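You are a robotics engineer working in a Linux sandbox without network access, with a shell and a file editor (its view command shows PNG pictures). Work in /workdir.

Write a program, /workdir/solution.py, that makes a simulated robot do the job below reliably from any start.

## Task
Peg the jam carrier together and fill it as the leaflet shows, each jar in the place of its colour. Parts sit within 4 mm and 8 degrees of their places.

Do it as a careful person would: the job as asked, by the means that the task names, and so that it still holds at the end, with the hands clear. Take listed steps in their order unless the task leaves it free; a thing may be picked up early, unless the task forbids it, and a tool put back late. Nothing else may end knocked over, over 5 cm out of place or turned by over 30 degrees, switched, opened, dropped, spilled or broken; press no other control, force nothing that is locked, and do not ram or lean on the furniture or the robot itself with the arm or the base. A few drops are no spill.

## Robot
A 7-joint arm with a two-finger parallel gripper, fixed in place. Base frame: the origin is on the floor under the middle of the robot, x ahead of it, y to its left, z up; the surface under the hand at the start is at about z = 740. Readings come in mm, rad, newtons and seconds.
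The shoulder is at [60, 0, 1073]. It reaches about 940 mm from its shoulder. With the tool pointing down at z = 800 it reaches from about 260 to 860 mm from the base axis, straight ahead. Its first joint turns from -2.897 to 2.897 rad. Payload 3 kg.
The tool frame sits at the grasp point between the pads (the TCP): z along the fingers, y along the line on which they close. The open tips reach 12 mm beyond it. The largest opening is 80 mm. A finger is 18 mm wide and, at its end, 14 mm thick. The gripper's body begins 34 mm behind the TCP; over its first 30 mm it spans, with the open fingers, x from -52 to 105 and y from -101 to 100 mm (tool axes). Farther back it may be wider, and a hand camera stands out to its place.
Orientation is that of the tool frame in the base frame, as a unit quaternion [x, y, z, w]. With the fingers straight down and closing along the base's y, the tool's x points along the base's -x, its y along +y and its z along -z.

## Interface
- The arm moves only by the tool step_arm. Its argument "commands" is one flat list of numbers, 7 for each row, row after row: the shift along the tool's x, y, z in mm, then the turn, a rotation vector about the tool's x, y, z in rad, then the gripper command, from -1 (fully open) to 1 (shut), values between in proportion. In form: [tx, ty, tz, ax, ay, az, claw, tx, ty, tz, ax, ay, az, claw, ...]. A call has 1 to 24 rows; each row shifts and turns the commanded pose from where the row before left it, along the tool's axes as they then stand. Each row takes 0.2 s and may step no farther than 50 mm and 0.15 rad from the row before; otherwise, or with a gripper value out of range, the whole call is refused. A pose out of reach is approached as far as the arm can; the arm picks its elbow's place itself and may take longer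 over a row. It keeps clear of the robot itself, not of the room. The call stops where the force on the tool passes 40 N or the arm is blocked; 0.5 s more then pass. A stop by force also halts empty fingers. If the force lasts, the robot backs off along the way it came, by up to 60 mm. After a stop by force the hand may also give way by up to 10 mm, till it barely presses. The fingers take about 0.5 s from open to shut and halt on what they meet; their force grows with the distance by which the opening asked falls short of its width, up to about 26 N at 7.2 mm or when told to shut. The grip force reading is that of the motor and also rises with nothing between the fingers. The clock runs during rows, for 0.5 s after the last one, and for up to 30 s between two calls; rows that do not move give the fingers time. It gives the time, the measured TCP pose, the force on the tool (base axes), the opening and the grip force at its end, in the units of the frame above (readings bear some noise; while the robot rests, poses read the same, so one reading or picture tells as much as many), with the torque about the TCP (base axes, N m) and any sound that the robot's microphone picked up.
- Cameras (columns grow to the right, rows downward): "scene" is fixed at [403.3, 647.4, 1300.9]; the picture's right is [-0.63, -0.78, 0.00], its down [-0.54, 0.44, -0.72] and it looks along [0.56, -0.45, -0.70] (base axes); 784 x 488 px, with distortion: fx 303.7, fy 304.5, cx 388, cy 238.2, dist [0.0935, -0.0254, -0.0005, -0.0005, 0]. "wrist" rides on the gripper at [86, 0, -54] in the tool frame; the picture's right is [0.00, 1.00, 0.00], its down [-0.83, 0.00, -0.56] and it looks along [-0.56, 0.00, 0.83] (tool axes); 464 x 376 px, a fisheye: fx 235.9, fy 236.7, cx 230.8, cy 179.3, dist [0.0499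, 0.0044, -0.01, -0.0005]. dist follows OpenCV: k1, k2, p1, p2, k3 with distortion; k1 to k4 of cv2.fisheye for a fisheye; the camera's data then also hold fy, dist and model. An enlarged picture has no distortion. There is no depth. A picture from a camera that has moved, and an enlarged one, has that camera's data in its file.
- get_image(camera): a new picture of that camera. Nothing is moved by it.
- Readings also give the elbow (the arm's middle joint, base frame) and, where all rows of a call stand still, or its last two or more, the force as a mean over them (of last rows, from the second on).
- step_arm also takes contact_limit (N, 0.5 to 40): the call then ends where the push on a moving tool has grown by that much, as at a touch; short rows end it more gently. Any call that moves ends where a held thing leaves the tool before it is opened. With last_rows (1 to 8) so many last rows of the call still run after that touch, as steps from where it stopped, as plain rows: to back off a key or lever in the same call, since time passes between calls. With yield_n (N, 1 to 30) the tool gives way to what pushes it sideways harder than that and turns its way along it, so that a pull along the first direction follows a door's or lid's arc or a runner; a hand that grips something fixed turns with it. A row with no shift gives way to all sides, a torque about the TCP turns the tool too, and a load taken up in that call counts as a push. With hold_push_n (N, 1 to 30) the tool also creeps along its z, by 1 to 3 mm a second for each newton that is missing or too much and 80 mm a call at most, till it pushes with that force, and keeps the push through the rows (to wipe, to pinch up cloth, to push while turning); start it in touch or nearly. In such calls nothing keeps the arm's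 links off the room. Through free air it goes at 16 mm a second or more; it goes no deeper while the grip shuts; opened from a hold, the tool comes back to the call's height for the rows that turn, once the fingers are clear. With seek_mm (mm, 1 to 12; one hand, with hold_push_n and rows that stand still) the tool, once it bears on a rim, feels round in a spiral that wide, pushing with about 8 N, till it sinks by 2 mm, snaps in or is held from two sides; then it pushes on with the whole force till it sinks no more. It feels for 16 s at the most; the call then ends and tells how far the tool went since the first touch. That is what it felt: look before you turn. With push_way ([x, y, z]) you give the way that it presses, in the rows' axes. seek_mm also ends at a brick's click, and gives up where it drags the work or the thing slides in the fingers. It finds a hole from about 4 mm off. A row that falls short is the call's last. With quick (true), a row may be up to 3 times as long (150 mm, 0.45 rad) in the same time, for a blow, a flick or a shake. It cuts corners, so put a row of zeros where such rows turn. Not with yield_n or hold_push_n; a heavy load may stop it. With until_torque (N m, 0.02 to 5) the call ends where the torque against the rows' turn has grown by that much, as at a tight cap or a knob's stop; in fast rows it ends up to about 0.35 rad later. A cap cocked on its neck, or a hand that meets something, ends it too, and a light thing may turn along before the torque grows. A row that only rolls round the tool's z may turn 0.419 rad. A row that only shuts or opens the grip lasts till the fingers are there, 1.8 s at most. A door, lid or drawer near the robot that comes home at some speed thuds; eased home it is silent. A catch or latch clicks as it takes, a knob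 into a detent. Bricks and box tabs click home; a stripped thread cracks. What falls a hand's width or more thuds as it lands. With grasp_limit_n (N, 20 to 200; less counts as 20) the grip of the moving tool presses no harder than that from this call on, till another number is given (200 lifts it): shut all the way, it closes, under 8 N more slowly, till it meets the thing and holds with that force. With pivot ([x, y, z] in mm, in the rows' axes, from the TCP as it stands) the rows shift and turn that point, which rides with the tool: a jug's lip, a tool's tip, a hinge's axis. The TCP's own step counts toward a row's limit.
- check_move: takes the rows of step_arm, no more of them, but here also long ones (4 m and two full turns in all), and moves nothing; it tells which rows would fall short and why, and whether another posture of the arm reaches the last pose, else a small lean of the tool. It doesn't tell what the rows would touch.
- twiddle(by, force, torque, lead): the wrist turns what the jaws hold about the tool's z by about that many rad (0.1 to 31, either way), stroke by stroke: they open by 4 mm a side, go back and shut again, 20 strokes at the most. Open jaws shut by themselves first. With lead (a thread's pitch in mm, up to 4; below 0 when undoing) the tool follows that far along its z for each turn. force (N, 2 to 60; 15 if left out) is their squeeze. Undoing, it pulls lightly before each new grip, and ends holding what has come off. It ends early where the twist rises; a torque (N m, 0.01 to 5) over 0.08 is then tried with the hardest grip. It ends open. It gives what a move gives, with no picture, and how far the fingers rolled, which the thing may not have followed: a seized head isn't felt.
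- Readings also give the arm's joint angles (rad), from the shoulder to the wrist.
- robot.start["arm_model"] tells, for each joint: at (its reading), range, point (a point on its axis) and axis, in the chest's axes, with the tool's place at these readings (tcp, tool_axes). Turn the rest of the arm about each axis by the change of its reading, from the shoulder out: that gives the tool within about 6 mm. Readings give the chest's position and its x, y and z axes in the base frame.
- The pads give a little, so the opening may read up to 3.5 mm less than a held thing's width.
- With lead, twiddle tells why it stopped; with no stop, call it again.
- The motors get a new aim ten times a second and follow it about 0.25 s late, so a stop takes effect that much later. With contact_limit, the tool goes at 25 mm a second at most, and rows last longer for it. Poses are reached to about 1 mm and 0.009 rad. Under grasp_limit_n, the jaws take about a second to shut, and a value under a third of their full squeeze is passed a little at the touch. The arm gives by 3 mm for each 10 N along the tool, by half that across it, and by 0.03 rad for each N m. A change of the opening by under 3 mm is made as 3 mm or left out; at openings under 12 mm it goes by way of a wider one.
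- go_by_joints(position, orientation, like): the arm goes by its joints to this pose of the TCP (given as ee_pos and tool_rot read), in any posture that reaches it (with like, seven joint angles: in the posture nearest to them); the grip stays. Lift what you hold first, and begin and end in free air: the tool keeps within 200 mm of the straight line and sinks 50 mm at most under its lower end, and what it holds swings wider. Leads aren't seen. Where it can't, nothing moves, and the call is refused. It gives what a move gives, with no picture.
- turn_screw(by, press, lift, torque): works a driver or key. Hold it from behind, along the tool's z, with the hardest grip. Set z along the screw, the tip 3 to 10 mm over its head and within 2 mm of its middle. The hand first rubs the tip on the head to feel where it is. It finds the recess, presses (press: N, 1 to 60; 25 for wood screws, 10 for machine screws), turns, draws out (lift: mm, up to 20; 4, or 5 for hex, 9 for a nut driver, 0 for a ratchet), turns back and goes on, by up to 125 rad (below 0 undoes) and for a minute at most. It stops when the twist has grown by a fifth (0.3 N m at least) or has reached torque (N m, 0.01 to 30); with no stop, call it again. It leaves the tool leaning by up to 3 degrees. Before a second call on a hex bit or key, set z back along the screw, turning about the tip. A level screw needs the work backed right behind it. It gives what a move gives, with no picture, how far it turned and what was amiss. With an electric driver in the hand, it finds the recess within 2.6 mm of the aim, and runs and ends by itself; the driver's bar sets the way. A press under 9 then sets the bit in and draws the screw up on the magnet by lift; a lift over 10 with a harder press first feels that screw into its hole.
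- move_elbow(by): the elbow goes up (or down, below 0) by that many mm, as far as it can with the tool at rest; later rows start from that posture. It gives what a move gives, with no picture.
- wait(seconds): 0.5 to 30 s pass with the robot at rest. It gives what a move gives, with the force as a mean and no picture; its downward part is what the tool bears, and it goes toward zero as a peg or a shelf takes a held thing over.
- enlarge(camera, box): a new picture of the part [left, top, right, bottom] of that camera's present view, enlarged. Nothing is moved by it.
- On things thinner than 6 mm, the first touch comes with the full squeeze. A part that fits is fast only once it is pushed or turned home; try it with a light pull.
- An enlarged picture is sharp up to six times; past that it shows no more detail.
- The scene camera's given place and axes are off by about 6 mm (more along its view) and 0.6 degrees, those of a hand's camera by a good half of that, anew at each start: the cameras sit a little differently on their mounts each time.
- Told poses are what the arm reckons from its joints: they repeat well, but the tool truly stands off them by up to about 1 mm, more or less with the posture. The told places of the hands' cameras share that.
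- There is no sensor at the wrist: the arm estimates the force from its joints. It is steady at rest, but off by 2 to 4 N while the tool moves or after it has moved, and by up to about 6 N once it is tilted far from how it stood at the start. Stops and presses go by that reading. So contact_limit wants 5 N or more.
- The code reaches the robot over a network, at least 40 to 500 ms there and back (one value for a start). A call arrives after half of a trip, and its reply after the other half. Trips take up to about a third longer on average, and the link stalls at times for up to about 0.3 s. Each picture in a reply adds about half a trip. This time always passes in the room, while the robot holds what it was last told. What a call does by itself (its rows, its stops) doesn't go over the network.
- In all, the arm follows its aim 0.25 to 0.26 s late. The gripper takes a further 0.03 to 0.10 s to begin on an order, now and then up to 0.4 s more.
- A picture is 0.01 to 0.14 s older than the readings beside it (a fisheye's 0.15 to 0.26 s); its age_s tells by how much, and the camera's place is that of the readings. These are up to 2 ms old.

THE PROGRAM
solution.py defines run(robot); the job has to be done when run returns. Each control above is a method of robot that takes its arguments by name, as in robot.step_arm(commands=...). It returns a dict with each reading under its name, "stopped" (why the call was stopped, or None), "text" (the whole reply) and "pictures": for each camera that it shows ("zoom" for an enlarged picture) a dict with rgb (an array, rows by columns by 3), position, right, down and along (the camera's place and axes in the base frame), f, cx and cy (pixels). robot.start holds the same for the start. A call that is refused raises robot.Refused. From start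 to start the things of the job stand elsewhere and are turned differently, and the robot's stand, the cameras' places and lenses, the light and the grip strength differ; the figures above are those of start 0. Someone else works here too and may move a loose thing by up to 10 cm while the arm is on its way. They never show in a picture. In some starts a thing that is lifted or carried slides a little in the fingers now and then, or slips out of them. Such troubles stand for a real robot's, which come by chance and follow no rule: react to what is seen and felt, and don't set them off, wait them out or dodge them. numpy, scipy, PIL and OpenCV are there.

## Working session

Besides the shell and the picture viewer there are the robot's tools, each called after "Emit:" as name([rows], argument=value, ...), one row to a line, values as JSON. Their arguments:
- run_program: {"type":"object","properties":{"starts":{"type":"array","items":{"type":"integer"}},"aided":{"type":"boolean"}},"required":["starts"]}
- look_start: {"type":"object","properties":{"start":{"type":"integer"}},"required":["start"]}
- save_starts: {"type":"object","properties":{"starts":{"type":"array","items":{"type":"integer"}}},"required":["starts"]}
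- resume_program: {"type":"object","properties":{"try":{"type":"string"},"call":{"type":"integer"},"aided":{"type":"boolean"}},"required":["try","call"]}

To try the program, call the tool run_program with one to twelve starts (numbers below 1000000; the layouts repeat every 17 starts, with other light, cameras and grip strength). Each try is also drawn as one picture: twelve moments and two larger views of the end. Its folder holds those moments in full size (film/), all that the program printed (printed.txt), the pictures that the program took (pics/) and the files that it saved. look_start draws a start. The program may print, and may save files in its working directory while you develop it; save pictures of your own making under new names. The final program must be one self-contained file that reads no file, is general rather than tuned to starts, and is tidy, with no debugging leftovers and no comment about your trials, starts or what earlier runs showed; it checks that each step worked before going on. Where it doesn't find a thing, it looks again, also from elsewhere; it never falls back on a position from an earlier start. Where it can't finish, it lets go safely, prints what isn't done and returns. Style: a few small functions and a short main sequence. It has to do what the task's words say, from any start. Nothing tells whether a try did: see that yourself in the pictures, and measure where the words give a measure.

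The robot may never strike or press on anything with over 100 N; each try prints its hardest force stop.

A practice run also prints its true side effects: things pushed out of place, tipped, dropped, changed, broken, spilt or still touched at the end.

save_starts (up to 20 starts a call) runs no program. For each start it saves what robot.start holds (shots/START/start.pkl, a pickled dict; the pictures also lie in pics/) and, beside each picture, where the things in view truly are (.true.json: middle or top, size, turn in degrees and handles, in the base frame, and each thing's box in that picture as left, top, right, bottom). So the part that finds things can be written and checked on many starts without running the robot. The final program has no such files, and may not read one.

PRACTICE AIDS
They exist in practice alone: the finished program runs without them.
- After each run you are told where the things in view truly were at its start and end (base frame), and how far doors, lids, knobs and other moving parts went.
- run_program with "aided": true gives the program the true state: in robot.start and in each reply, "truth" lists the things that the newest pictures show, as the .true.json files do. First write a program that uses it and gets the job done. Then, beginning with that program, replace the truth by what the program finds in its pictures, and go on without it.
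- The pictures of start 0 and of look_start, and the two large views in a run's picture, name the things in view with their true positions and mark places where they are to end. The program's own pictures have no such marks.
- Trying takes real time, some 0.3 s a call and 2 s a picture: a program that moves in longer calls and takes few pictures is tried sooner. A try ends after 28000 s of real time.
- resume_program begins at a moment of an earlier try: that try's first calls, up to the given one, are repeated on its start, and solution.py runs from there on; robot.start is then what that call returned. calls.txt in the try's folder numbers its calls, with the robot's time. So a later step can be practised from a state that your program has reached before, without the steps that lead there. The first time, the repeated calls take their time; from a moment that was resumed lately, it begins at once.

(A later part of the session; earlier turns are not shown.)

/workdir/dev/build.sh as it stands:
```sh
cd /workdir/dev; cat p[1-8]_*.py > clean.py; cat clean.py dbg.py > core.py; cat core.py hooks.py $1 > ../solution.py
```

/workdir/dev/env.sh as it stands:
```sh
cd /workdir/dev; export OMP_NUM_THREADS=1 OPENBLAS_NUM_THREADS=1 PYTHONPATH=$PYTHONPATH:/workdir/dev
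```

Emit:
run_program(starts=[1,3,5,8,10,12,14,16], aided=true)

```text
start 1: the program ran to its end; ended at 1299 s after 816 calls; force stops 0; side effects: jc jar3 on the floor; picture: runs/042_start1/film.png
truly, at the start (base frame, mm): carrier trough middle [699.0, 295.0, 770.0], turned -39.0 degrees; end board middle [268.0, 467.0, 826.0], turned -41.0 degrees; short divider middle [333.0, 411.0, 763.0], turned -41.0 degrees; end board middle [300.0, 440.0, 826.0], turned -41.0 degrees; short divider middle [363.0, 385.0, 763.0], turned -41.0 degrees; long divider middle [393.0, 358.0, 763.0], turned 49.0 degrees; handle bar middle [548.0, 91.0, 746.0], turned -49.0 degrees; peg middle [511.0, 629.0, 766.0], turned -112.0 degrees; peg middle [550.0, 594.0, 766.0], turned -52.0 degrees; peg middle [480.0, 366.0, 766.0], turned -172.0 degrees; peg middle [248.0, 545.0, 766.0], turned 138.0 degrees; peg middle [596.0, 491.0, 766.0], turned 111.0 degrees; peg middle [523.0, 461.0, 766.0], turned -115.0 degrees; strawberry jam jar middle [929.0, -156.0, 773.0], turned -34.0 degrees; strawberry jam jar middle [807.0, -119.0, 773.0], turned -96.0 degrees; peach jam jar middle [665.0, 85.0, 773.0], turned -66.0 degrees
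truly, at the end (base frame, mm): carrier trough middle [619.0, 296.0, 770.0], turned -69.0 degrees; end board middle [268.0, 467.0, 826.0], turned -41.0 degrees; short divider middle [333.0, 411.0, 763.0], turned -41.0 degrees; end board middle [300.0, 440.0, 826.0], turned -41.0 degrees; short divider middle [363.0, 385.0, 763.0], turned -41.0 degrees; long divider middle [393.0, 358.0, 763.0], turned 49.0 degrees; handle bar middle [759.0, -123.0, 746.0], turned -55.0 degrees; peg middle [511.0, 629.0, 766.0], turned -112.0 degrees; peg middle [550.0, 594.0, 766.0], turned -52.0 degrees; peg middle [622.0, 166.0, 769.0], turned -69.0 degrees; peg middle [248.0, 545.0, 766.0], turned 138.0 degrees; peg middle [523.0, 461.0, 766.0], turned -115.0 degrees; strawberry jam jar middle [561.0, 349.0, 797.0], turned 27.0 degrees; strawberry jam jar middle [627.0, 374.0, 797.0], turned -4.0 degrees; peach jam jar middle [652.0, 311.0, 797.0], turned -21.0 degrees; grape jam jar middle [612.0, 218.0, 797.0], turned 142.0 degrees
0 the jar is not where it was; trying again
1 DEV DROP; trying again
2 DEV DROP; trying again
3 DEV DROP; trying again
6 DEV DROP; trying again
7 DEV DROP; trying again
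8 DEV DROP; trying again
8 the arm stopped: stopped in row 3: the held thing left the tool; the commanded pose is now the measured one; trying again
8 I cannot find the jar; trying again
8 GAVE UP: I cannot find the jar
8 The carrier is pegged together and filled.
8 END real 1709 calls 816

start 3: the program ran to its end; ended at 1234 s after 797 calls; force stops 1, the hardest at 40 N; side effects: none; picture: runs/042_start3/film.png
truly, at the start (base frame, mm): carrier trough middle [306.0, 590.0, 770.0], turned -102.0 degrees; end board middle [-60.0, 482.0, 826.0], turned 1.0 degrees; short divider middle [26.0, 484.0, 763.0], turned 1.0 degrees; end board middle [-18.0, 483.0, 826.0], turned 1.0 degrees; short divider middle [66.0, 485.0, 763.0], turned 1.0 degrees; long divider middle [106.0, 485.0, 763.0], turned 91.0 degrees; handle bar middle [375.0, 382.0, 746.0], turned 172.0 degrees; peg middle [-38.0, 655.0, 766.0], turned 26.0 degrees; peg middle [25.0, 775.0, 766.0], turned -1.0 degrees; peg middle [163.0, 524.0, 766.0], turned 101.0 degrees; peg middle [-95.0, 672.0, 766.0], turned 22.0 degrees; peg middle [130.0, 749.0, 766.0], turned -152.0 degrees; peg middle [167.0, 615.0, 766.0], turned 43.0 degrees; strawberry jam jar middle [669.0, 608.0, 773.0], turned 52.0 degrees; strawberry jam jar middle [456.0, 481.0, 773.0], turned -178.0 degrees; peach jam jar middle [624.0, 515.0, 773.0], turned -77.0 degrees
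truly, at the end (base frame, mm): carrier trough middle [344.0, 549.0, 770.0], turned -28.0 degrees; end board middle [-60.0, 482.0, 826.0], turned 1.0 degrees; short divider middle [26.0, 484.0, 763.0], turned 1.0 degrees; end board middle [-18.0, 483.0, 826.0], turned 1.0 degrees; short divider middle [66.0, 485.0, 763.0], turned 1.0 degrees; long divider middle [106.0, 485.0, 763.0], turned 91.0 degrees; handle bar middle [375.0, 382.0, 746.0], turned 172.0 degrees; peg middle [-38.0, 655.0, 766.0], turned 26.0 degrees; peg middle [25.0, 775.0, 766.0], turned -1.0 degrees; peg middle [143.0, 547.0, 747.0], turned 18.0 degrees; peg middle [-95.0, 672.0, 766.0], turned 22.0 degrees; peg middle [130.0, 749.0, 766.0], turned -152.0 degrees; peg middle [473.0, 533.0, 769.0], turned 152.0 degrees; strawberry jam jar middle [300.0, 612.0, 797.0], turned -81.0 degrees; strawberry jam jar middle [265.0, 551.0, 797.0], turned 105.0 degrees; peach jam jar middle [328.0, 519.0, 797.0], turned -47.0 degrees
2 DEV DROP; trying again
2 I find no way to take the jar; trying again
2 GAVE UP: I find no way to take the jar
3 DEV DROP; trying again
3 GAVE UP: DEV DROP
4 DEV DROP; trying again
4 I find no way to take the peg; trying again
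4 GAVE UP: I find no way to take the peg
5 DEV DROP; trying again
5 the peg does not stay in its place; trying again
6 DEV DROP; trying again
8 The carrier is pegged together and filled.
8 END real 1777 calls 793

start 5: the program ran to its end; ended at 1351 s after 814 calls; force stops 1, the hardest at 40 N; side effects: jc jar2 on the floor; picture: runs/042_start5/film.png
truly, at the start (base frame, mm): carrier trough middle [527.0, 265.0, 770.0], turned -49.0 degrees; end board middle [238.0, 496.0, 826.0], turned -50.0 degrees; short divider middle [293.0, 430.0, 763.0], turned -50.0 degrees; end board middle [265.0, 463.0, 826.0], turned -50.0 degrees; short divider middle [319.0, 399.0, 763.0], turned -50.0 degrees; long divider middle [344.0, 368.0, 763.0], turned 40.0 degrees; handle bar middle [438.0, 179.0, 746.0], turned -48.0 degrees; peg middle [543.0, 415.0, 766.0], turned -24.0 degrees; peg middle [580.0, 481.0, 766.0], turned -78.0 degrees; peg middle [608.0, 457.0, 766.0], turned 34.0 degrees; peg middle [421.0, 691.0, 766.0], turned 40.0 degrees; peg middle [269.0, 627.0, 766.0], turned -161.0 degrees; peg middle [644.0, 319.0, 766.0], turned 127.0 degrees; strawberry jam jar middle [600.0, 33.0, 773.0], turned 77.0 degrees; strawberry jam jar middle [838.0, 129.0, 773.0], turned -88.0 degrees; peach jam jar middle [822.0, -7.0, 773.0], turned -53.0 degrees
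truly, at the end (base frame, mm): carrier trough middle [547.0, 244.0, 770.0], turned -50.0 degrees; end board middle [238.0, 496.0, 826.0], turned -50.0 degrees; short divider middle [293.0, 430.0, 763.0], turned -50.0 degrees; end board middle [265.0, 463.0, 826.0], turned -50.0 degrees; short divider middle [319.0, 399.0, 763.0], turned -50.0 degrees; long divider middle [344.0, 368.0, 763.0], turned 40.0 degrees; handle bar middle [752.0, -2.0, 746.0], turned -69.0 degrees; peg middle [527.0, 423.0, 747.0], turned 78.0 degrees; peg middle [639.0, 505.0, 747.0], turned 95.0 degrees; peg middle [598.0, 432.0, 747.0], turned 59.0 degrees; peg middle [421.0, 691.0, 766.0], turned 40.0 degrees; peg middle [269.0, 627.0, 766.0], turned -161.0 degrees; peg middle [592.0, 122.0, 769.0], turned 130.0 degrees; strawberry jam jar middle [474.0, 277.0, 797.0], turned -159.0 degrees; strawberry jam jar middle [526.0, 320.0, 797.0], turned 63.0 degrees; peach jam jar middle [769.0, 42.0, 779.0], turned 169.0 degrees
1 DEV DROP; trying again
2 the arm stopped: stopped in row 3: the held thing left the tool; the commanded pose is now the measured one; trying again
2 DEV DROP; trying again
3 DEV DROP; trying again
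3 I cannot find the jar; trying again
3 GAVE UP: I cannot find the jar
5 DEV DROP; trying again
5 GAVE UP: DEV DROP
6 DEV DROP; trying again
7 DEV DROP; trying again
7 GAVE UP: DEV DROP
8 I find no other orange jar; trying again
8 GAVE UP: I find no other orange jar
8 The carrier is pegged together and filled.
8 END real 1888 calls 814

start 8: the program ran to its end; ended at 1480 s after 892 calls; force stops 0; side effects: none; picture: runs/042_start8/film.png
truly, at the start (base frame, mm): carrier trough middle [574.0, 272.0, 770.0], turned -142.0 degrees; end board middle [170.0, 534.0, 826.0], turned -43.0 degrees; short divider middle [233.0, 475.0, 763.0], turned -43.0 degrees; end board middle [201.0, 505.0, 826.0], turned -43.0 degrees; short divider middle [262.0, 448.0, 763.0], turned -43.0 degrees; long divider middle [291.0, 421.0, 763.0], turned 47.0 degrees; handle bar middle [397.0, 167.0, 746.0], turned 128.0 degrees; peg middle [594.0, 469.0, 766.0], turned 133.0 degrees; peg middle [425.0, 361.0, 766.0], turned -117.0 degrees; peg middle [499.0, 471.0, 766.0], turned -6.0 degrees; peg middle [131.0, 678.0, 766.0], turned 83.0 degrees; peg middle [465.0, 505.0, 766.0], turned -133.0 degrees; peg middle [421.0, 462.0, 766.0], turned 92.0 degrees; strawberry jam jar middle [596.0, 73.0, 773.0], turned -50.0 degrees; strawberry jam jar middle [739.0, -84.0, 773.0], turned -7.0 degrees; peach jam jar middle [708.0, 23.0, 773.0], turned -116.0 degrees
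truly, at the end (base frame, mm): carrier trough middle [495.0, 252.0, 770.0], turned -46.0 degrees; end board middle [170.0, 534.0, 826.0], turned -43.0 degrees; short divider middle [233.0, 475.0, 763.0], turned -43.0 degrees; end board middle [201.0, 505.0, 826.0], turned -43.0 degrees; short divider middle [262.0, 448.0, 763.0], turned -43.0 degrees; long divider middle [291.0, 421.0, 763.0], turned 47.0 degrees; handle bar middle [741.0, 251.0, 746.0], turned 133.0 degrees; peg middle [561.0, 445.0, 747.0], turned 9.0 degrees; peg middle [250.0, 707.0, 767.0], turned -15.0 degrees; peg middle [444.0, 513.0, 747.0], turned 61.0 degrees; peg middle [131.0, 678.0, 766.0], turned 83.0 degrees; peg middle [502.0, 533.0, 747.0], turned 117.0 degrees; peg middle [421.0, 462.0, 766.0], turned 92.0 degrees; strawberry jam jar middle [473.0, 327.0, 797.0], turned 38.0 degrees; strawberry jam jar middle [421.0, 278.0, 797.0], turned 123.0 degrees; peach jam jar middle [471.0, 226.0, 797.0], turned 38.0 degrees
1 DEV DROP; trying again
2 DEV DROP; trying again
3 DEV DROP; trying again
4 DEV DROP; trying again
4 GAVE UP: DEV DROP
5 DEV DROP; trying again
5 the fingers missed the peg; trying again
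5 GAVE UP: the fingers missed the peg
6 the arm stopped: stopped in row 2: the held thing left the tool; the commanded pose is now the measured one; trying again
7 DEV DROP; trying again
8 DEV DROP; trying again
8 The carrier is pegged together and filled.
8 END real 2175 calls 891

start 10: the program ran to its end; ended at 1360 s after 736 calls; force stops 0; side effects: none; picture: runs/042_start10/film.png
truly, at the start (base frame, mm): carrier trough middle [466.0, 389.0, 770.0], turned -32.0 degrees; end board middle [59.0, 580.0, 826.0], turned -43.0 degrees; short divider middle [122.0, 522.0, 763.0], turned -43.0 degrees; end board middle [90.0, 551.0, 826.0], turned -43.0 degrees; short divider middle [152.0, 495.0, 763.0], turned -43.0 degrees; long divider middle [181.0, 467.0, 763.0], turned 47.0 degrees; handle bar middle [309.0, 241.0, 746.0], turned -35.0 degrees; peg middle [151.0, 723.0, 766.0], turned 87.0 degrees; peg middle [104.0, 706.0, 766.0], turned 134.0 degrees; peg middle [367.0, 573.0, 766.0], turned 59.0 degrees; peg middle [389.0, 654.0, 766.0], turned -163.0 degrees; peg middle [332.0, 322.0, 766.0], turned -74.0 degrees; peg middle [291.0, 478.0, 766.0], turned 57.0 degrees; strawberry jam jar middle [574.0, 133.0, 773.0], turned 42.0 degrees; strawberry jam jar middle [695.0, 301.0, 773.0], turned 157.0 degrees; peach jam jar middle [843.0, 226.0, 773.0], turned -178.0 degrees
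truly, at the end (base frame, mm): carrier trough middle [466.0, 389.0, 770.0], turned -32.0 degrees; end board middle [59.0, 580.0, 826.0], turned -43.0 degrees; short divider middle [122.0, 522.0, 763.0], turned -43.0 degrees; end board middle [90.0, 551.0, 826.0], turned -43.0 degrees; short divider middle [152.0, 495.0, 763.0], turned -43.0 degrees; long divider middle [181.0, 467.0, 763.0], turned 47.0 degrees; handle bar middle [309.0, 241.0, 746.0], turned -35.0 degrees; peg middle [151.0, 723.0, 766.0], turned 87.0 degrees; peg middle [104.0, 706.0, 766.0], turned 134.0 degrees; peg middle [342.0, 561.0, 747.0], turned 3.0 degrees; peg middle [339.0, 693.0, 747.0], turned -123.0 degrees; peg middle [295.0, 388.0, 747.0], turned 5.0 degrees; peg middle [254.0, 457.0, 747.0], turned 119.0 degrees; strawberry jam jar middle [389.0, 398.0, 797.0], turned -133.0 degrees; strawberry jam jar middle [681.0, 258.0, 768.0], turned 179.0 degrees; peach jam jar middle [484.0, 420.0, 797.0], turned -41.0 degrees
1 DEV DROP; trying again
1 I cannot find the jar; trying again
1 GAVE UP: DEV DROP
2 DEV DROP; trying again
2 GAVE UP: DEV DROP
3 DEV DROP; trying again
4 DEV DROP; trying again
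4 GAVE UP: DEV DROP
5 DEV DROP; trying again
5 GAVE UP: DEV DROP
6 DEV DROP; trying again
8 I find no other orange jar; trying again
8 GAVE UP: I find no other orange jar
8 The carrier is pegged together and filled.
8 END real 1885 calls 735

start 12: the program ran to its end; ended at 1220 s after 634 calls; force stops 0; side effects: none; picture: runs/042_start12/film.png
truly, at the start (base frame, mm): carrier trough middle [343.0, 377.0, 770.0], turned -43.0 degrees; end board middle [14.0, 671.0, 826.0], turned -47.0 degrees; short divider middle [72.0, 608.0, 763.0], turned -47.0 degrees; end board middle [42.0, 640.0, 826.0], turned -47.0 degrees; short divider middle [99.0, 578.0, 763.0], turned -47.0 degrees; long divider middle [126.0, 549.0, 763.0], turned 43.0 degrees; handle bar middle [232.0, 279.0, 746.0], turned -54.0 degrees; peg middle [217.0, 849.0, 766.0], turned -35.0 degrees; peg middle [175.0, 792.0, 766.0], turned 68.0 degrees; peg middle [429.0, 574.0, 766.0], turned 114.0 degrees; peg middle [45.0, 795.0, 766.0], turned 84.0 degrees; peg middle [9.0, 737.0, 766.0], turned 140.0 degrees; peg middle [363.0, 612.0, 766.0], turned 112.0 degrees; strawberry jam jar middle [591.0, 377.0, 773.0], turned 169.0 degrees; strawberry jam jar middle [444.0, 106.0, 773.0], turned -78.0 degrees; peach jam jar middle [676.0, 68.0, 773.0], turned 120.0 degrees
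truly, at the end (base frame, mm): carrier trough middle [343.0, 377.0, 770.0], turned -43.0 degrees; end board middle [14.0, 671.0, 826.0], turned -47.0 degrees; short divider middle [72.0, 608.0, 763.0], turned -47.0 degrees; end board middle [42.0, 640.0, 826.0], turned -47.0 degrees; short divider middle [99.0, 578.0, 763.0], turned -47.0 degrees; long divider middle [126.0, 549.0, 763.0], turned 43.0 degrees; handle bar middle [232.0, 279.0, 746.0], turned -54.0 degrees; peg middle [217.0, 849.0, 766.0], turned -35.0 degrees; peg middle [175.0, 792.0, 766.0], turned 68.0 degrees; peg middle [491.0, 555.0, 747.0], turned 64.0 degrees; peg middle [45.0, 795.0, 766.0], turned 84.0 degrees; peg middle [9.0, 737.0, 766.0], turned 140.0 degrees; peg middle [553.0, 412.0, 747.0], turned 130.0 degrees; strawberry jam jar middle [316.0, 449.0, 797.0], turned -119.0 degrees; strawberry jam jar middle [270.0, 398.0, 797.0], turned -155.0 degrees; peach jam jar middle [747.0, 59.0, 768.0], turned 21.0 degrees
1 DEV DROP; trying again
2 DEV DROP; trying again
3 DEV DROP; trying again
3 GAVE UP: DEV DROP
4 DEV DROP; trying again
4 the fingers missed the peg; trying again
4 GAVE UP: the fingers missed the peg
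5 DEV DROP; trying again
5 GAVE UP: DEV DROP
6 DEV DROP; trying again
7 I find no other purple jar; trying again
7 GAVE UP: I find no other purple jar
8 The carrier is pegged together and filled.
8 END real 2020 calls 634

start 14: the program ran to its end; ended at 1285 s after 702 calls; force stops 0; side effects: none; picture: runs/042_start14/film.png
truly, at the start (base frame, mm): carrier trough middle [485.0, 283.0, 770.0], turned -45.0 degrees; end board middle [182.0, 545.0, 826.0], turned -49.0 degrees; short divider middle [239.0, 480.0, 763.0], turned -49.0 degrees; end board middle [210.0, 513.0, 826.0], turned -49.0 degrees; short divider middle [265.0, 450.0, 763.0], turned -49.0 degrees; long divider middle [291.0, 420.0, 763.0], turned 41.0 degrees; handle bar middle [424.0, 176.0, 746.0], turned -47.0 degrees; peg middle [484.0, 661.0, 766.0], turned -62.0 degrees; peg middle [420.0, 691.0, 766.0], turned 11.0 degrees; peg middle [554.0, 498.0, 766.0], turned 121.0 degrees; peg middle [291.0, 287.0, 766.0], turned 138.0 degrees; peg middle [244.0, 674.0, 766.0], turned 38.0 degrees; peg middle [313.0, 667.0, 766.0], turned 58.0 degrees; strawberry jam jar middle [569.0, 39.0, 773.0], turned 21.0 degrees; strawberry jam jar middle [729.0, 289.0, 773.0], turned 112.0 degrees; peach jam jar middle [691.0, 140.0, 773.0], turned -165.0 degrees
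truly, at the end (base frame, mm): carrier trough middle [481.0, 293.0, 770.0], turned -46.0 degrees; end board middle [182.0, 545.0, 826.0], turned -49.0 degrees; short divider middle [239.0, 480.0, 763.0], turned -49.0 degrees; end board middle [210.0, 513.0, 826.0], turned -49.0 degrees; short divider middle [265.0, 450.0, 763.0], turned -49.0 degrees; long divider middle [291.0, 420.0, 763.0], turned 41.0 degrees; handle bar middle [424.0, 176.0, 746.0], turned -47.0 degrees; peg middle [484.0, 661.0, 766.0], turned -62.0 degrees; peg middle [420.0, 691.0, 766.0], turned 11.0 degrees; peg middle [599.0, 235.0, 769.0], turned 134.0 degrees; peg middle [534.0, 173.0, 769.0], turned -46.0 degrees; peg middle [244.0, 674.0, 766.0], turned 38.0 degrees; peg middle [313.0, 667.0, 766.0], turned 58.0 degrees; strawberry jam jar middle [569.0, 39.0, 773.0], turned 21.0 degrees; strawberry jam jar middle [408.0, 320.0, 797.0], turned 85.0 degrees; peach jam jar middle [507.0, 316.0, 797.0], turned 167.0 degrees
1 DEV DROP; trying again
1 GAVE UP: DEV DROP
2 DEV DROP; trying again
3 DEV DROP; trying again
4 DEV DROP; trying again
7 DEV DROP; trying again
8 I find no other orange jar; trying again
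8 GAVE UP: I find no other orange jar
8 The carrier is pegged together and filled.
8 END real 1809 calls 701

start 16: the program ran to its end; ended at 1078 s after 660 calls; force stops 0; side effects: none; picture: runs/042_start16/film.png
truly, at the start (base frame, mm): carrier trough middle [552.0, 198.0, 770.0], turned -45.0 degrees; end board middle [247.0, 390.0, 826.0], turned -46.0 degrees; short divider middle [307.0, 328.0, 763.0], turned -46.0 degrees; end board middle [276.0, 360.0, 826.0], turned -46.0 degrees; short divider middle [335.0, 299.0, 763.0], turned -46.0 degrees; long divider middle [362.0, 270.0, 763.0], turned 44.0 degrees; handle bar middle [555.0, -8.0, 746.0], turned -57.0 degrees; peg middle [473.0, 611.0, 766.0], turned -98.0 degrees; peg middle [529.0, 643.0, 766.0], turned -29.0 degrees; peg middle [639.0, 358.0, 766.0], turned 105.0 degrees; peg middle [291.0, 558.0, 766.0], turned 168.0 degrees; peg middle [694.0, 300.0, 766.0], turned -109.0 degrees; peg middle [672.0, 238.0, 766.0], turned -170.0 degrees; strawberry jam jar middle [754.0, 185.0, 773.0], turned 113.0 degrees; strawberry jam jar middle [894.0, 67.0, 773.0], turned -70.0 degrees; peach jam jar middle [760.0, 49.0, 773.0], turned 131.0 degrees
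truly, at the end (base frame, mm): carrier trough middle [552.0, 157.0, 770.0], turned -79.0 degrees; end board middle [247.0, 390.0, 826.0], turned -46.0 degrees; short divider middle [307.0, 328.0, 763.0], turned -46.0 degrees; end board middle [276.0, 360.0, 826.0], turned -46.0 degrees; short divider middle [335.0, 299.0, 763.0], turned -46.0 degrees; long divider middle [362.0, 270.0, 763.0], turned 44.0 degrees; handle bar middle [203.0, 579.0, 746.0], turned 54.0 degrees; peg middle [473.0, 611.0, 766.0], turned -98.0 degrees; peg middle [529.0, 643.0, 766.0], turned -29.0 degrees; peg middle [639.0, 358.0, 766.0], turned 105.0 degrees; peg middle [291.0, 558.0, 766.0], turned 168.0 degrees; peg middle [619.0, 45.0, 769.0], turned -79.0 degrees; peg middle [531.0, 28.0, 769.0], turned -79.0 degrees; strawberry jam jar middle [505.0, 220.0, 797.0], turned 28.0 degrees; strawberry jam jar middle [894.0, 67.0, 773.0], turned -70.0 degrees; peach jam jar middle [517.0, 152.0, 797.0], turned 44.0 degrees
0 the arm stopped: stopped in row 3: the held thing left the tool; the commanded pose is now the measured one; trying again
1 DEV DROP; trying again
1 GAVE UP: DEV DROP
2 the jar is not where it was; trying again
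2 DEV DROP; trying again
3 DEV DROP; trying again
3 GAVE UP: DEV DROP
5 DEV DROP; trying again
7 I find no other purple jar; trying again
7 GAVE UP: I find no other purple jar
8 The carrier is pegged together and filled.
8 END real 1749 calls 660
```

```bash
cd /workdir/dev; . ./env.sh; sh build.sh; cp clean.py ../solution.py; wc -l *.py | tail -30; ls ../runs | tail -20; cat dg.sh
```

```text
    10 t3.py
    17 t30.py
    23 t31.py
    17 t32.py
    25 t33.py
    17 t34.py
    15 t35.py
    18 t36.py
    18 t37.py
    24 t38.py
    14 t39.py
    15 t4.py
    17 t40.py
    15 t41.py
    24 t42.py
    12 t43.py
     8 t44.py
    17 t45.py
     9 t46.py
    11 t47.py
    22 t5.py
    14 t6.py
     5 t7.py
    19 t8.py
    11 t9.py
    61 util.py
     2 x.py
    27 x_drag.py
    40 x_shut.py
  7054 total
036_start47
037_start47
038_start47
039_start0
039_start13
039_start2
039_start4
039_start7
039_start9
040_start56
041_start56
042_start1
042_start10
042_start12
042_start14
042_start16
042_start3
042_start5
042_start8
tmp
#!/bin/sh
# digest: dg.sh RUN START [width]
grep -E "^(!!|DROP|PUSH|REVIEW|== STEP|  found| PUT|PICK)" /workdir/runs/$1_start$2/log.txt | sed -e 's/; trying again//' -e 's/ cost [0-9.]*//' -e 's/\.[0-9]\([] ]\)/\1/g' -e 's/the arm stopped: stopped in row [0-9]*: //' -e 's/; the commanded pose is now the measured one//' | uniq | awk '/^== STEP/{printf "\n%s %s: ",$3,$4;next}{printf "%s | ",$0}' | cut -c1-${3:-700} | grep -E "${4:-.}"
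```

```bash
cd /workdir/dev; cat p8_main.py
```

```text
# ---------------------------------------------------------------- taking and putting down

def withdraw(cell):
    """Opens the fingers and takes them straight up."""
    arm = cell.arm
    if cell.held:
        cell.held.pose, cell.held = arm.tool @ inv(cell.grip), None
    cell.trail = []
    arm.jaws(cell.pinch.opening)
    arm.go(shift(z=20) @ arm.aim, pace=6)
    arm.go(shift(z=HOVER - 20) @ arm.aim)


def grasp(cell, thing, grip):
    """Hovers over a thing, makes sure that it is still there, and grips it."""
    arm, cell.pinch, cell.latest = cell.arm, grip, thing
    arm.jaws(grip.opening)
    cell.travel(shift(z=HOVER) @ thing.pose @ grip.pose)
    view = arm.picture(apply(thing.pose, thing.shape.corners), 20)
    place, score = fit(thing.shape, thing.pose, [view], cell.blockers(thing))
    if score < 0.5:
        raise Trouble(f"the {thing.kind.name} is not where it was")
    thing.pose = cell.origin = place
    arm.follow([shift(z=25) @ place @ grip.pose, place @ grip.pose], pace=10, contact_limit=8)
    arrived = norm((place @ grip.pose - arm.tool)[:3, 3]) < 3.5
    if not arrived or not 2 < arm.shut() < grip.width + 8:
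        withdraw(cell)
        raise Trouble(f"the fingers missed the {thing.kind.name}")
    cell.held, cell.grip = thing, grip.pose


def pick(cell, thing, plan):
    thing.pose = plan.start
    remember(cell, thing)
    grasp(cell, thing, plan.grip)
    cell.arm.go(shift(z=20) @ cell.arm.aim, pace=6)
    cell.arm.go(shift(z=HOVER - 20) @ cell.arm.aim, pace=15)


def put_down(cell, place):
    """Stands the held thing on the table; a spot where that fails is shunned next time."""
    arm, thing = cell.arm, cell.held
    cell.shunned.append(place[:3, 3])
    cell.travel(shift(z=HOVER + 20) @ place @ cell.grip)
    watch_hand(cell, arm.picture(), lifting(place))
    arm.follow([shift(z=height) @ place @ cell.grip for height in (HOVER, 5)], pace=10, contact_limit=8)
    if not cell.holds() or arm.tool[2, 3] > (place @ cell.grip)[2, 3] + 30:
        raise Trouble(f"the {thing.kind.name} did not come down")
    arm.follow([shift(z=-0.4) @ place @ cell.grip], pace=2, contact_limit=6)
    withdraw(cell)
    cell.shunned.pop()
    thing.pose = shift(z=-above_table(thing.shape, place[None])[0]) @ place


def topple(cell, handle):
    """Strokes a handle that lies on its edge over onto its face, with the shut fingers."""
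    arm, face = cell.arm, on_table(*handle.middle[:2], bearing(handle.pose[:3, 0]))
    face = min((face @ end for end in ENDS), key=lambda end: norm(rotvec(inv(arm.aim) @ end @ DOWN)))
    arm.jaws(0)
    arm.lower(face @ shift(0, -26, 60) @ DOWN)
    arm.go(face @ shift(0, -26, 25) @ DOWN, face @ shift(0, -20, 25) @ DOWN, face @ shift(0, -2, 33) @ DOWN,
           face @ shift(0, -2, 40) @ DOWN, pace=4, contact_limit=10)
    arm.go(shift(z=HOVER) @ arm.aim)
    handle.pose = face @ shift(y=17)


def movable(cell, waiting=()):
    return [thing for thing in cell.things if thing.kind in LOOSE and thing not in waiting]


def lay_down(cell):
    """Puts the held thing on a free spot: in one of its rests or, failing that, as it hangs from the hand."""
    thing, hanging = cell.held, DOWN @ inv(cell.pinch.pose)
    hanging = shift(z=max(14, -apply(hanging, thing.shape.corners)[:, 2].min())) @ hanging
    plan = plan_aside(cell, thing, [cell.pinch], [Option(0, None, [])], rests=[*thing.kind.rests, hanging])
    if not plan:
        raise Trouble(f"there is no room to put the {thing.kind.name} down")
    put_down(cell, plan.end)


def set_aside(cell, thing, waiting=(), onward=None):
    """Puts a thing on a free spot, or first does so with a thing that is in the way of that."""
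    cell.shunned += [other.middle for other in (thing, *waiting) if waiting]
    loose = movable(cell, waiting)
    plan = plan_aside(cell, thing, thing.kind.grips, rate_taking(cell, thing, loose), onward)
    if not plan and (grips := makeshift_grips(thing)):
        takes = rate(cell, grips, [lifting(thing.pose)], cell.others(thing), loose)
        plan = plan_aside(cell, thing, grips, takes, onward)
    if not plan:
        raise Trouble(f"I find no way to take the {thing.kind.name}")
    if plan.in_way:
        return set_aside(cell, locate(cell, plan.in_way[0]), (*waiting, thing))
    pick(cell, thing, plan)
    put_down(cell, plan.end)
    if thing.kind is HANDLES and thing.pose[2, 2] < 0.5:
        topple(cell, thing)


def fetch(cell, thing, paths):
    """Picks a thing up in a grip that suits one of the paths, and returns where that path ends."""
    kind = thing.kind
    for _ in range(8):
        locate(cell, thing)
        puts = rate(cell, kind.grips, paths, cell.others(thing), movable(cell))
        plan = cheapest(kind.grips, rate_taking(cell, thing, movable(cell)), puts)
        if min(put.cost for put in puts) == np.inf:
            raise Trouble(f"the hand cannot get to the place of the {kind.name}")
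        if plan.cost == np.inf:
            set_aside(cell, thing, onward=puts)
        elif plan.in_way:
            set_aside(cell, locate(cell, plan.in_way[0]), (thing,))
        else:
            pick(cell, thing, plan)
            return plan.end
    raise Trouble(f"I cannot get at the {kind.name}")


# ---------------------------------------------------------------- fitting parts in

def advance(cell, target):
    """Brings the held part to a pose in the carrier's frame, correcting by sight; returns whether it got there."""
    arm, part = cell.arm, cell.held
    for limit in (10, 16, 24):
        before = cell.carrier.pose
        stopped = arm.follow([before @ target @ cell.grip @ inv(arm.tool) @ arm.aim], pace=5, contact_limit=limit)
        watch(cell)
        if apart(TROUGH, cell.site.pose, cell.carrier.pose) > 50:
            withdraw(cell)
            raise Trouble(f"the carrier gives way to the {part.kind.name}")
        miss = apart(part.shape, part.pose, cell.carrier.pose @ target)
        shoved = norm((cell.carrier.pose - before)[:3, 3]) > 3.5
        if miss < 1.2 + part.shape.radius / 250 or (stopped or shoved) and miss > 6:
            break
    return miss < 2.2 + part.shape.radius / 100


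def enter(cell, last, target):
    """One stage of the way in; where the part meets a rim, it feels round for the opening."""
    cell.trail.append(last)
    if advance(cell, target):
        return True
    for probe in cell.held.kind.probes:
        ways = [cell.carrier.pose @ way @ cell.grip for way in (last, last @ probe)]
        cell.arm.follow(ways, pace=5, contact_limit=20)
        if advance(cell, target @ probe):
            cell.grip = probe @ cell.grip
            return True
    return False


def back_out(cell):
    """Takes the held part back out of the carrier, the way it came; lets go of one that is stuck."""
    while cell.trail:
        if not advance(cell, cell.trail.pop()) and not cell.trail:
            if gaps(cell.held.shape, cell.held.pose[None], [cell.carrier])[0, 0] < 2:
                withdraw(cell)
                raise Trouble(f"the {cell.latest.kind.name} is stuck")


def insert(cell, seat):
    """Takes the held part along its route into a seat; where it sticks, backs out and aims afresh."""
    kind = cell.held.kind
    route = [seat @ way for way in kind.route]
    cell.travel(cell.carrier.pose @ route[0] @ cell.grip)
    for _ in range(2):
        watch(cell, entering(kind, cell.carrier.pose @ seat))
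        cell.site.pose = cell.carrier.pose
        cell.arm.lower(cell.carrier.pose @ route[0] @ cell.grip)
        if all(enter(cell, *stage) for stage in zip(route, route[1:])):
            return
        back_out(cell)
    raise Trouble(f"the {kind.name} did not go in")


def off_seat(cell, part, seat):
    return norm(part.middle - apply(cell.carrier.pose @ seat, part.shape.middle))


def regrip(cell, part, home, grip):
    """Grips a part that lies a little off its home, with the hand at home; shutting centres it between the fingers."""
    offset = (home - part.pose)[:3, 3] @ (home @ grip.pose)[:3, :3]
    grasp(cell, part, grip._replace(pose=grip.pose @ shift(*offset)))
    cell.grip = grip.pose @ shift(*offset * (X + Z))


def release(cell, seat, grip):
    """Lets go of a part and checks that it stays in its seat; if it has shifted, grips it again and eases it home."""
    part = cell.held
    for _ in range(4):
        withdraw(cell)
        view = watch(cell)
        part.pose, score = refit_seated(part.kind, cell.carrier.pose @ seat, [view], cell.blockers(part))
        if score < SURE:
            part.pose = cell.carrier.pose @ seat
            locate(cell, part)
        if off_seat(cell, part, seat) < 2.8:
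            return
        if score < SURE:
            break
        regrip(cell, part, cell.carrier.pose @ seat, grip)
        advance(cell, seat)
    raise Trouble(f"the {part.kind.name} does not stay in its place")


# ---------------------------------------------------------------- the job

ATTEMPTS, REPEATS = 12, 4


def clear_site(cell):
    while in_way := [thing for thing in movable(cell) if not thing.lost and obstructs(cell, thing)]:
        set_aside(cell, locate(cell, max(in_way, key=lambda thing: thing.shape.bounds[1, 2])))


def make_room(cell):
    """Clears a site on which the arm can work at both ends of the trough, and puts the trough there."""
    cell.site = cell.site or choose_site(cell)
    clear_site(cell)
    if apart(TROUGH, cell.carrier.pose, cell.site.pose) > 5:
        put_down(cell, fetch(cell, cell.carrier, [lifting(cell.site.pose)]))
        cell.site.pose = locate(cell, cell.carrier).pose


def install(cell, kind, colour, seats):
    """One step of the leaflet: fetches a part of a kind, the one last handled or else the handiest, and seats it."""
    carrier, seat = cell.carrier, seats[0]

    def effort(thing):
        takes = rate_taking(cell, thing, movable(cell))
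        return 99 * thing.lost + min(20, *(take.cost for take in takes)) + off_seat(cell, thing, seat) / 100

    if carrier.lost:
        locate(cell, carrier)
    if not (parts := [thing for thing in cell.all(kind) if thing.colour == colour]):
        for jar in cell.all(kind):
            locate(cell, jar)
        raise Trouble(f"I find no other {colour} jar")
    part = cell.latest if cell.latest in parts else min(parts, key=effort)
    cell.site.pose = start = carrier.pose
    if kind is BOARDS:
        clear_site(cell)
    if off_seat(cell, part, seat) > 45 or off_seat(cell, locate(cell, part), seat) > 3:
        seat = inv(start) @ fetch(cell, part, [entering(kind, start @ seat) for seat in seats])
        grip = cell.pinch
        insert(cell, seat)
        release(cell, seat, grip)
    cell.things.remove(part)
    cell.seated.append((kind, seat))
    carrier.shape = joined([(carrier.shape, pose()), (kind.shape, seat)])


def recover(cell):
    """After a mishap: puts down what the hand holds, or finds what has slipped out of it."""
    arm, thing = cell.arm, cell.held
    if thing and arm.jaws(0) <= 2:
        fall = (arm.tool @ inv(cell.grip) - cell.origin)[:2, 3]
        thing.pose, thing.lost, cell.held, cell.trail = shift(*fall) @ cell.origin, True, None, []
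        arm.follow([shift(z=HOVER) @ arm.aim], pace=5, contact_limit=15)
        refind(cell, thing)
    elif thing:
        back_out(cell)
        lay_down(cell)


def review(cell):
    """Looks again at the carrier and at the loose things near the hand, in case one is not where it was."""
    near = [thing for thing in movable(cell) if norm((thing.middle - cell.arm.tool[:3, 3])[:2]) < 300]
    for thing in [cell.carrier] + [thing for thing in near if not thing.lost]:
        with suppress(Trouble):
            locate(cell, thing)


def persist(cell, step, *arguments):
    """Does a step, and tries it again after a mishap, unless the same one keeps coming."""
    cell.shunned, troubles = [], []
    while True:
        try:
            recover(cell)
            if len(troubles) % 3 == 2:
                review(cell)
            return step(cell, *arguments)
        except (Trouble, cell.arm.robot.Refused) as trouble:
            troubles.append(str(trouble))
            if len(troubles) == ATTEMPTS or troubles.count(str(trouble)) == REPEATS:
                raise
            print(f"{trouble}; trying again")


def inspect(cell):
    """A last look from both ends and from the front; returns the names of parts that are not in their seats."""
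    carrier = cell.carrier
    views = look_around(cell, carrier.middle, 380, bearing(carrier.pose[:3, 0]) + rad([180, 0, 90]), (30, 20, 10),
                        apply(carrier.pose, carrier.shape.corners))
    if not views:
        raise Trouble("I cannot see the finished carrier")
    confirm(cell, carrier, views)
    parts, amiss = [(kind.shape, carrier.pose @ seat) for kind, seat in cell.seated], []
    for k, (kind, seat) in enumerate(cell.seated):
        blockers = [(TROUGH, carrier.pose)] + parts[:k] + parts[k + 1:]
        place, score = refit_seated(kind, carrier.pose @ seat, views, blockers)
        if score < LIKELY or off_seat(cell, Thing(kind, place), seat) > 4:
            amiss.append(kind.name)
    return amiss


def let_go(cell):
    """Puts a held thing down, on a free spot or else on what is under it, and lifts the hand clear."""
    arm = cell.arm
    with suppress(Trouble):
        if cell.holds():
            recover(cell)
    if cell.holds():
        height = above_table(cell.held.shape, (arm.aim @ inv(cell.grip))[None])[0]
        arm.follow([shift(z=-height) @ arm.aim], pace=5, contact_limit=6)
        arm.jaws(cell.pinch.opening)
    arm.follow([shift(z=max(0, TABLE + 300 - arm.aim[2, 3])) @ arm.aim], contact_limit=15)


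def run(robot):
    cell = Cell(robot)
    try:
        survey(cell)
        persist(cell, make_room)
        for step in STEPS:
            persist(cell, install, *step)
        amiss = inspect(cell)
        print("Not seen in its place: " + ", ".join(amiss) if amiss else "The carrier is pegged together and filled.")
    except Exception as trouble:
        left = [f"{colour} {kind.name}".strip() for kind, colour, _ in STEPS[len(cell.seated):]]
        print(f"{trouble}. Not done: {', '.join(left) or 'the last check'}.")
    let_go(cell)
```

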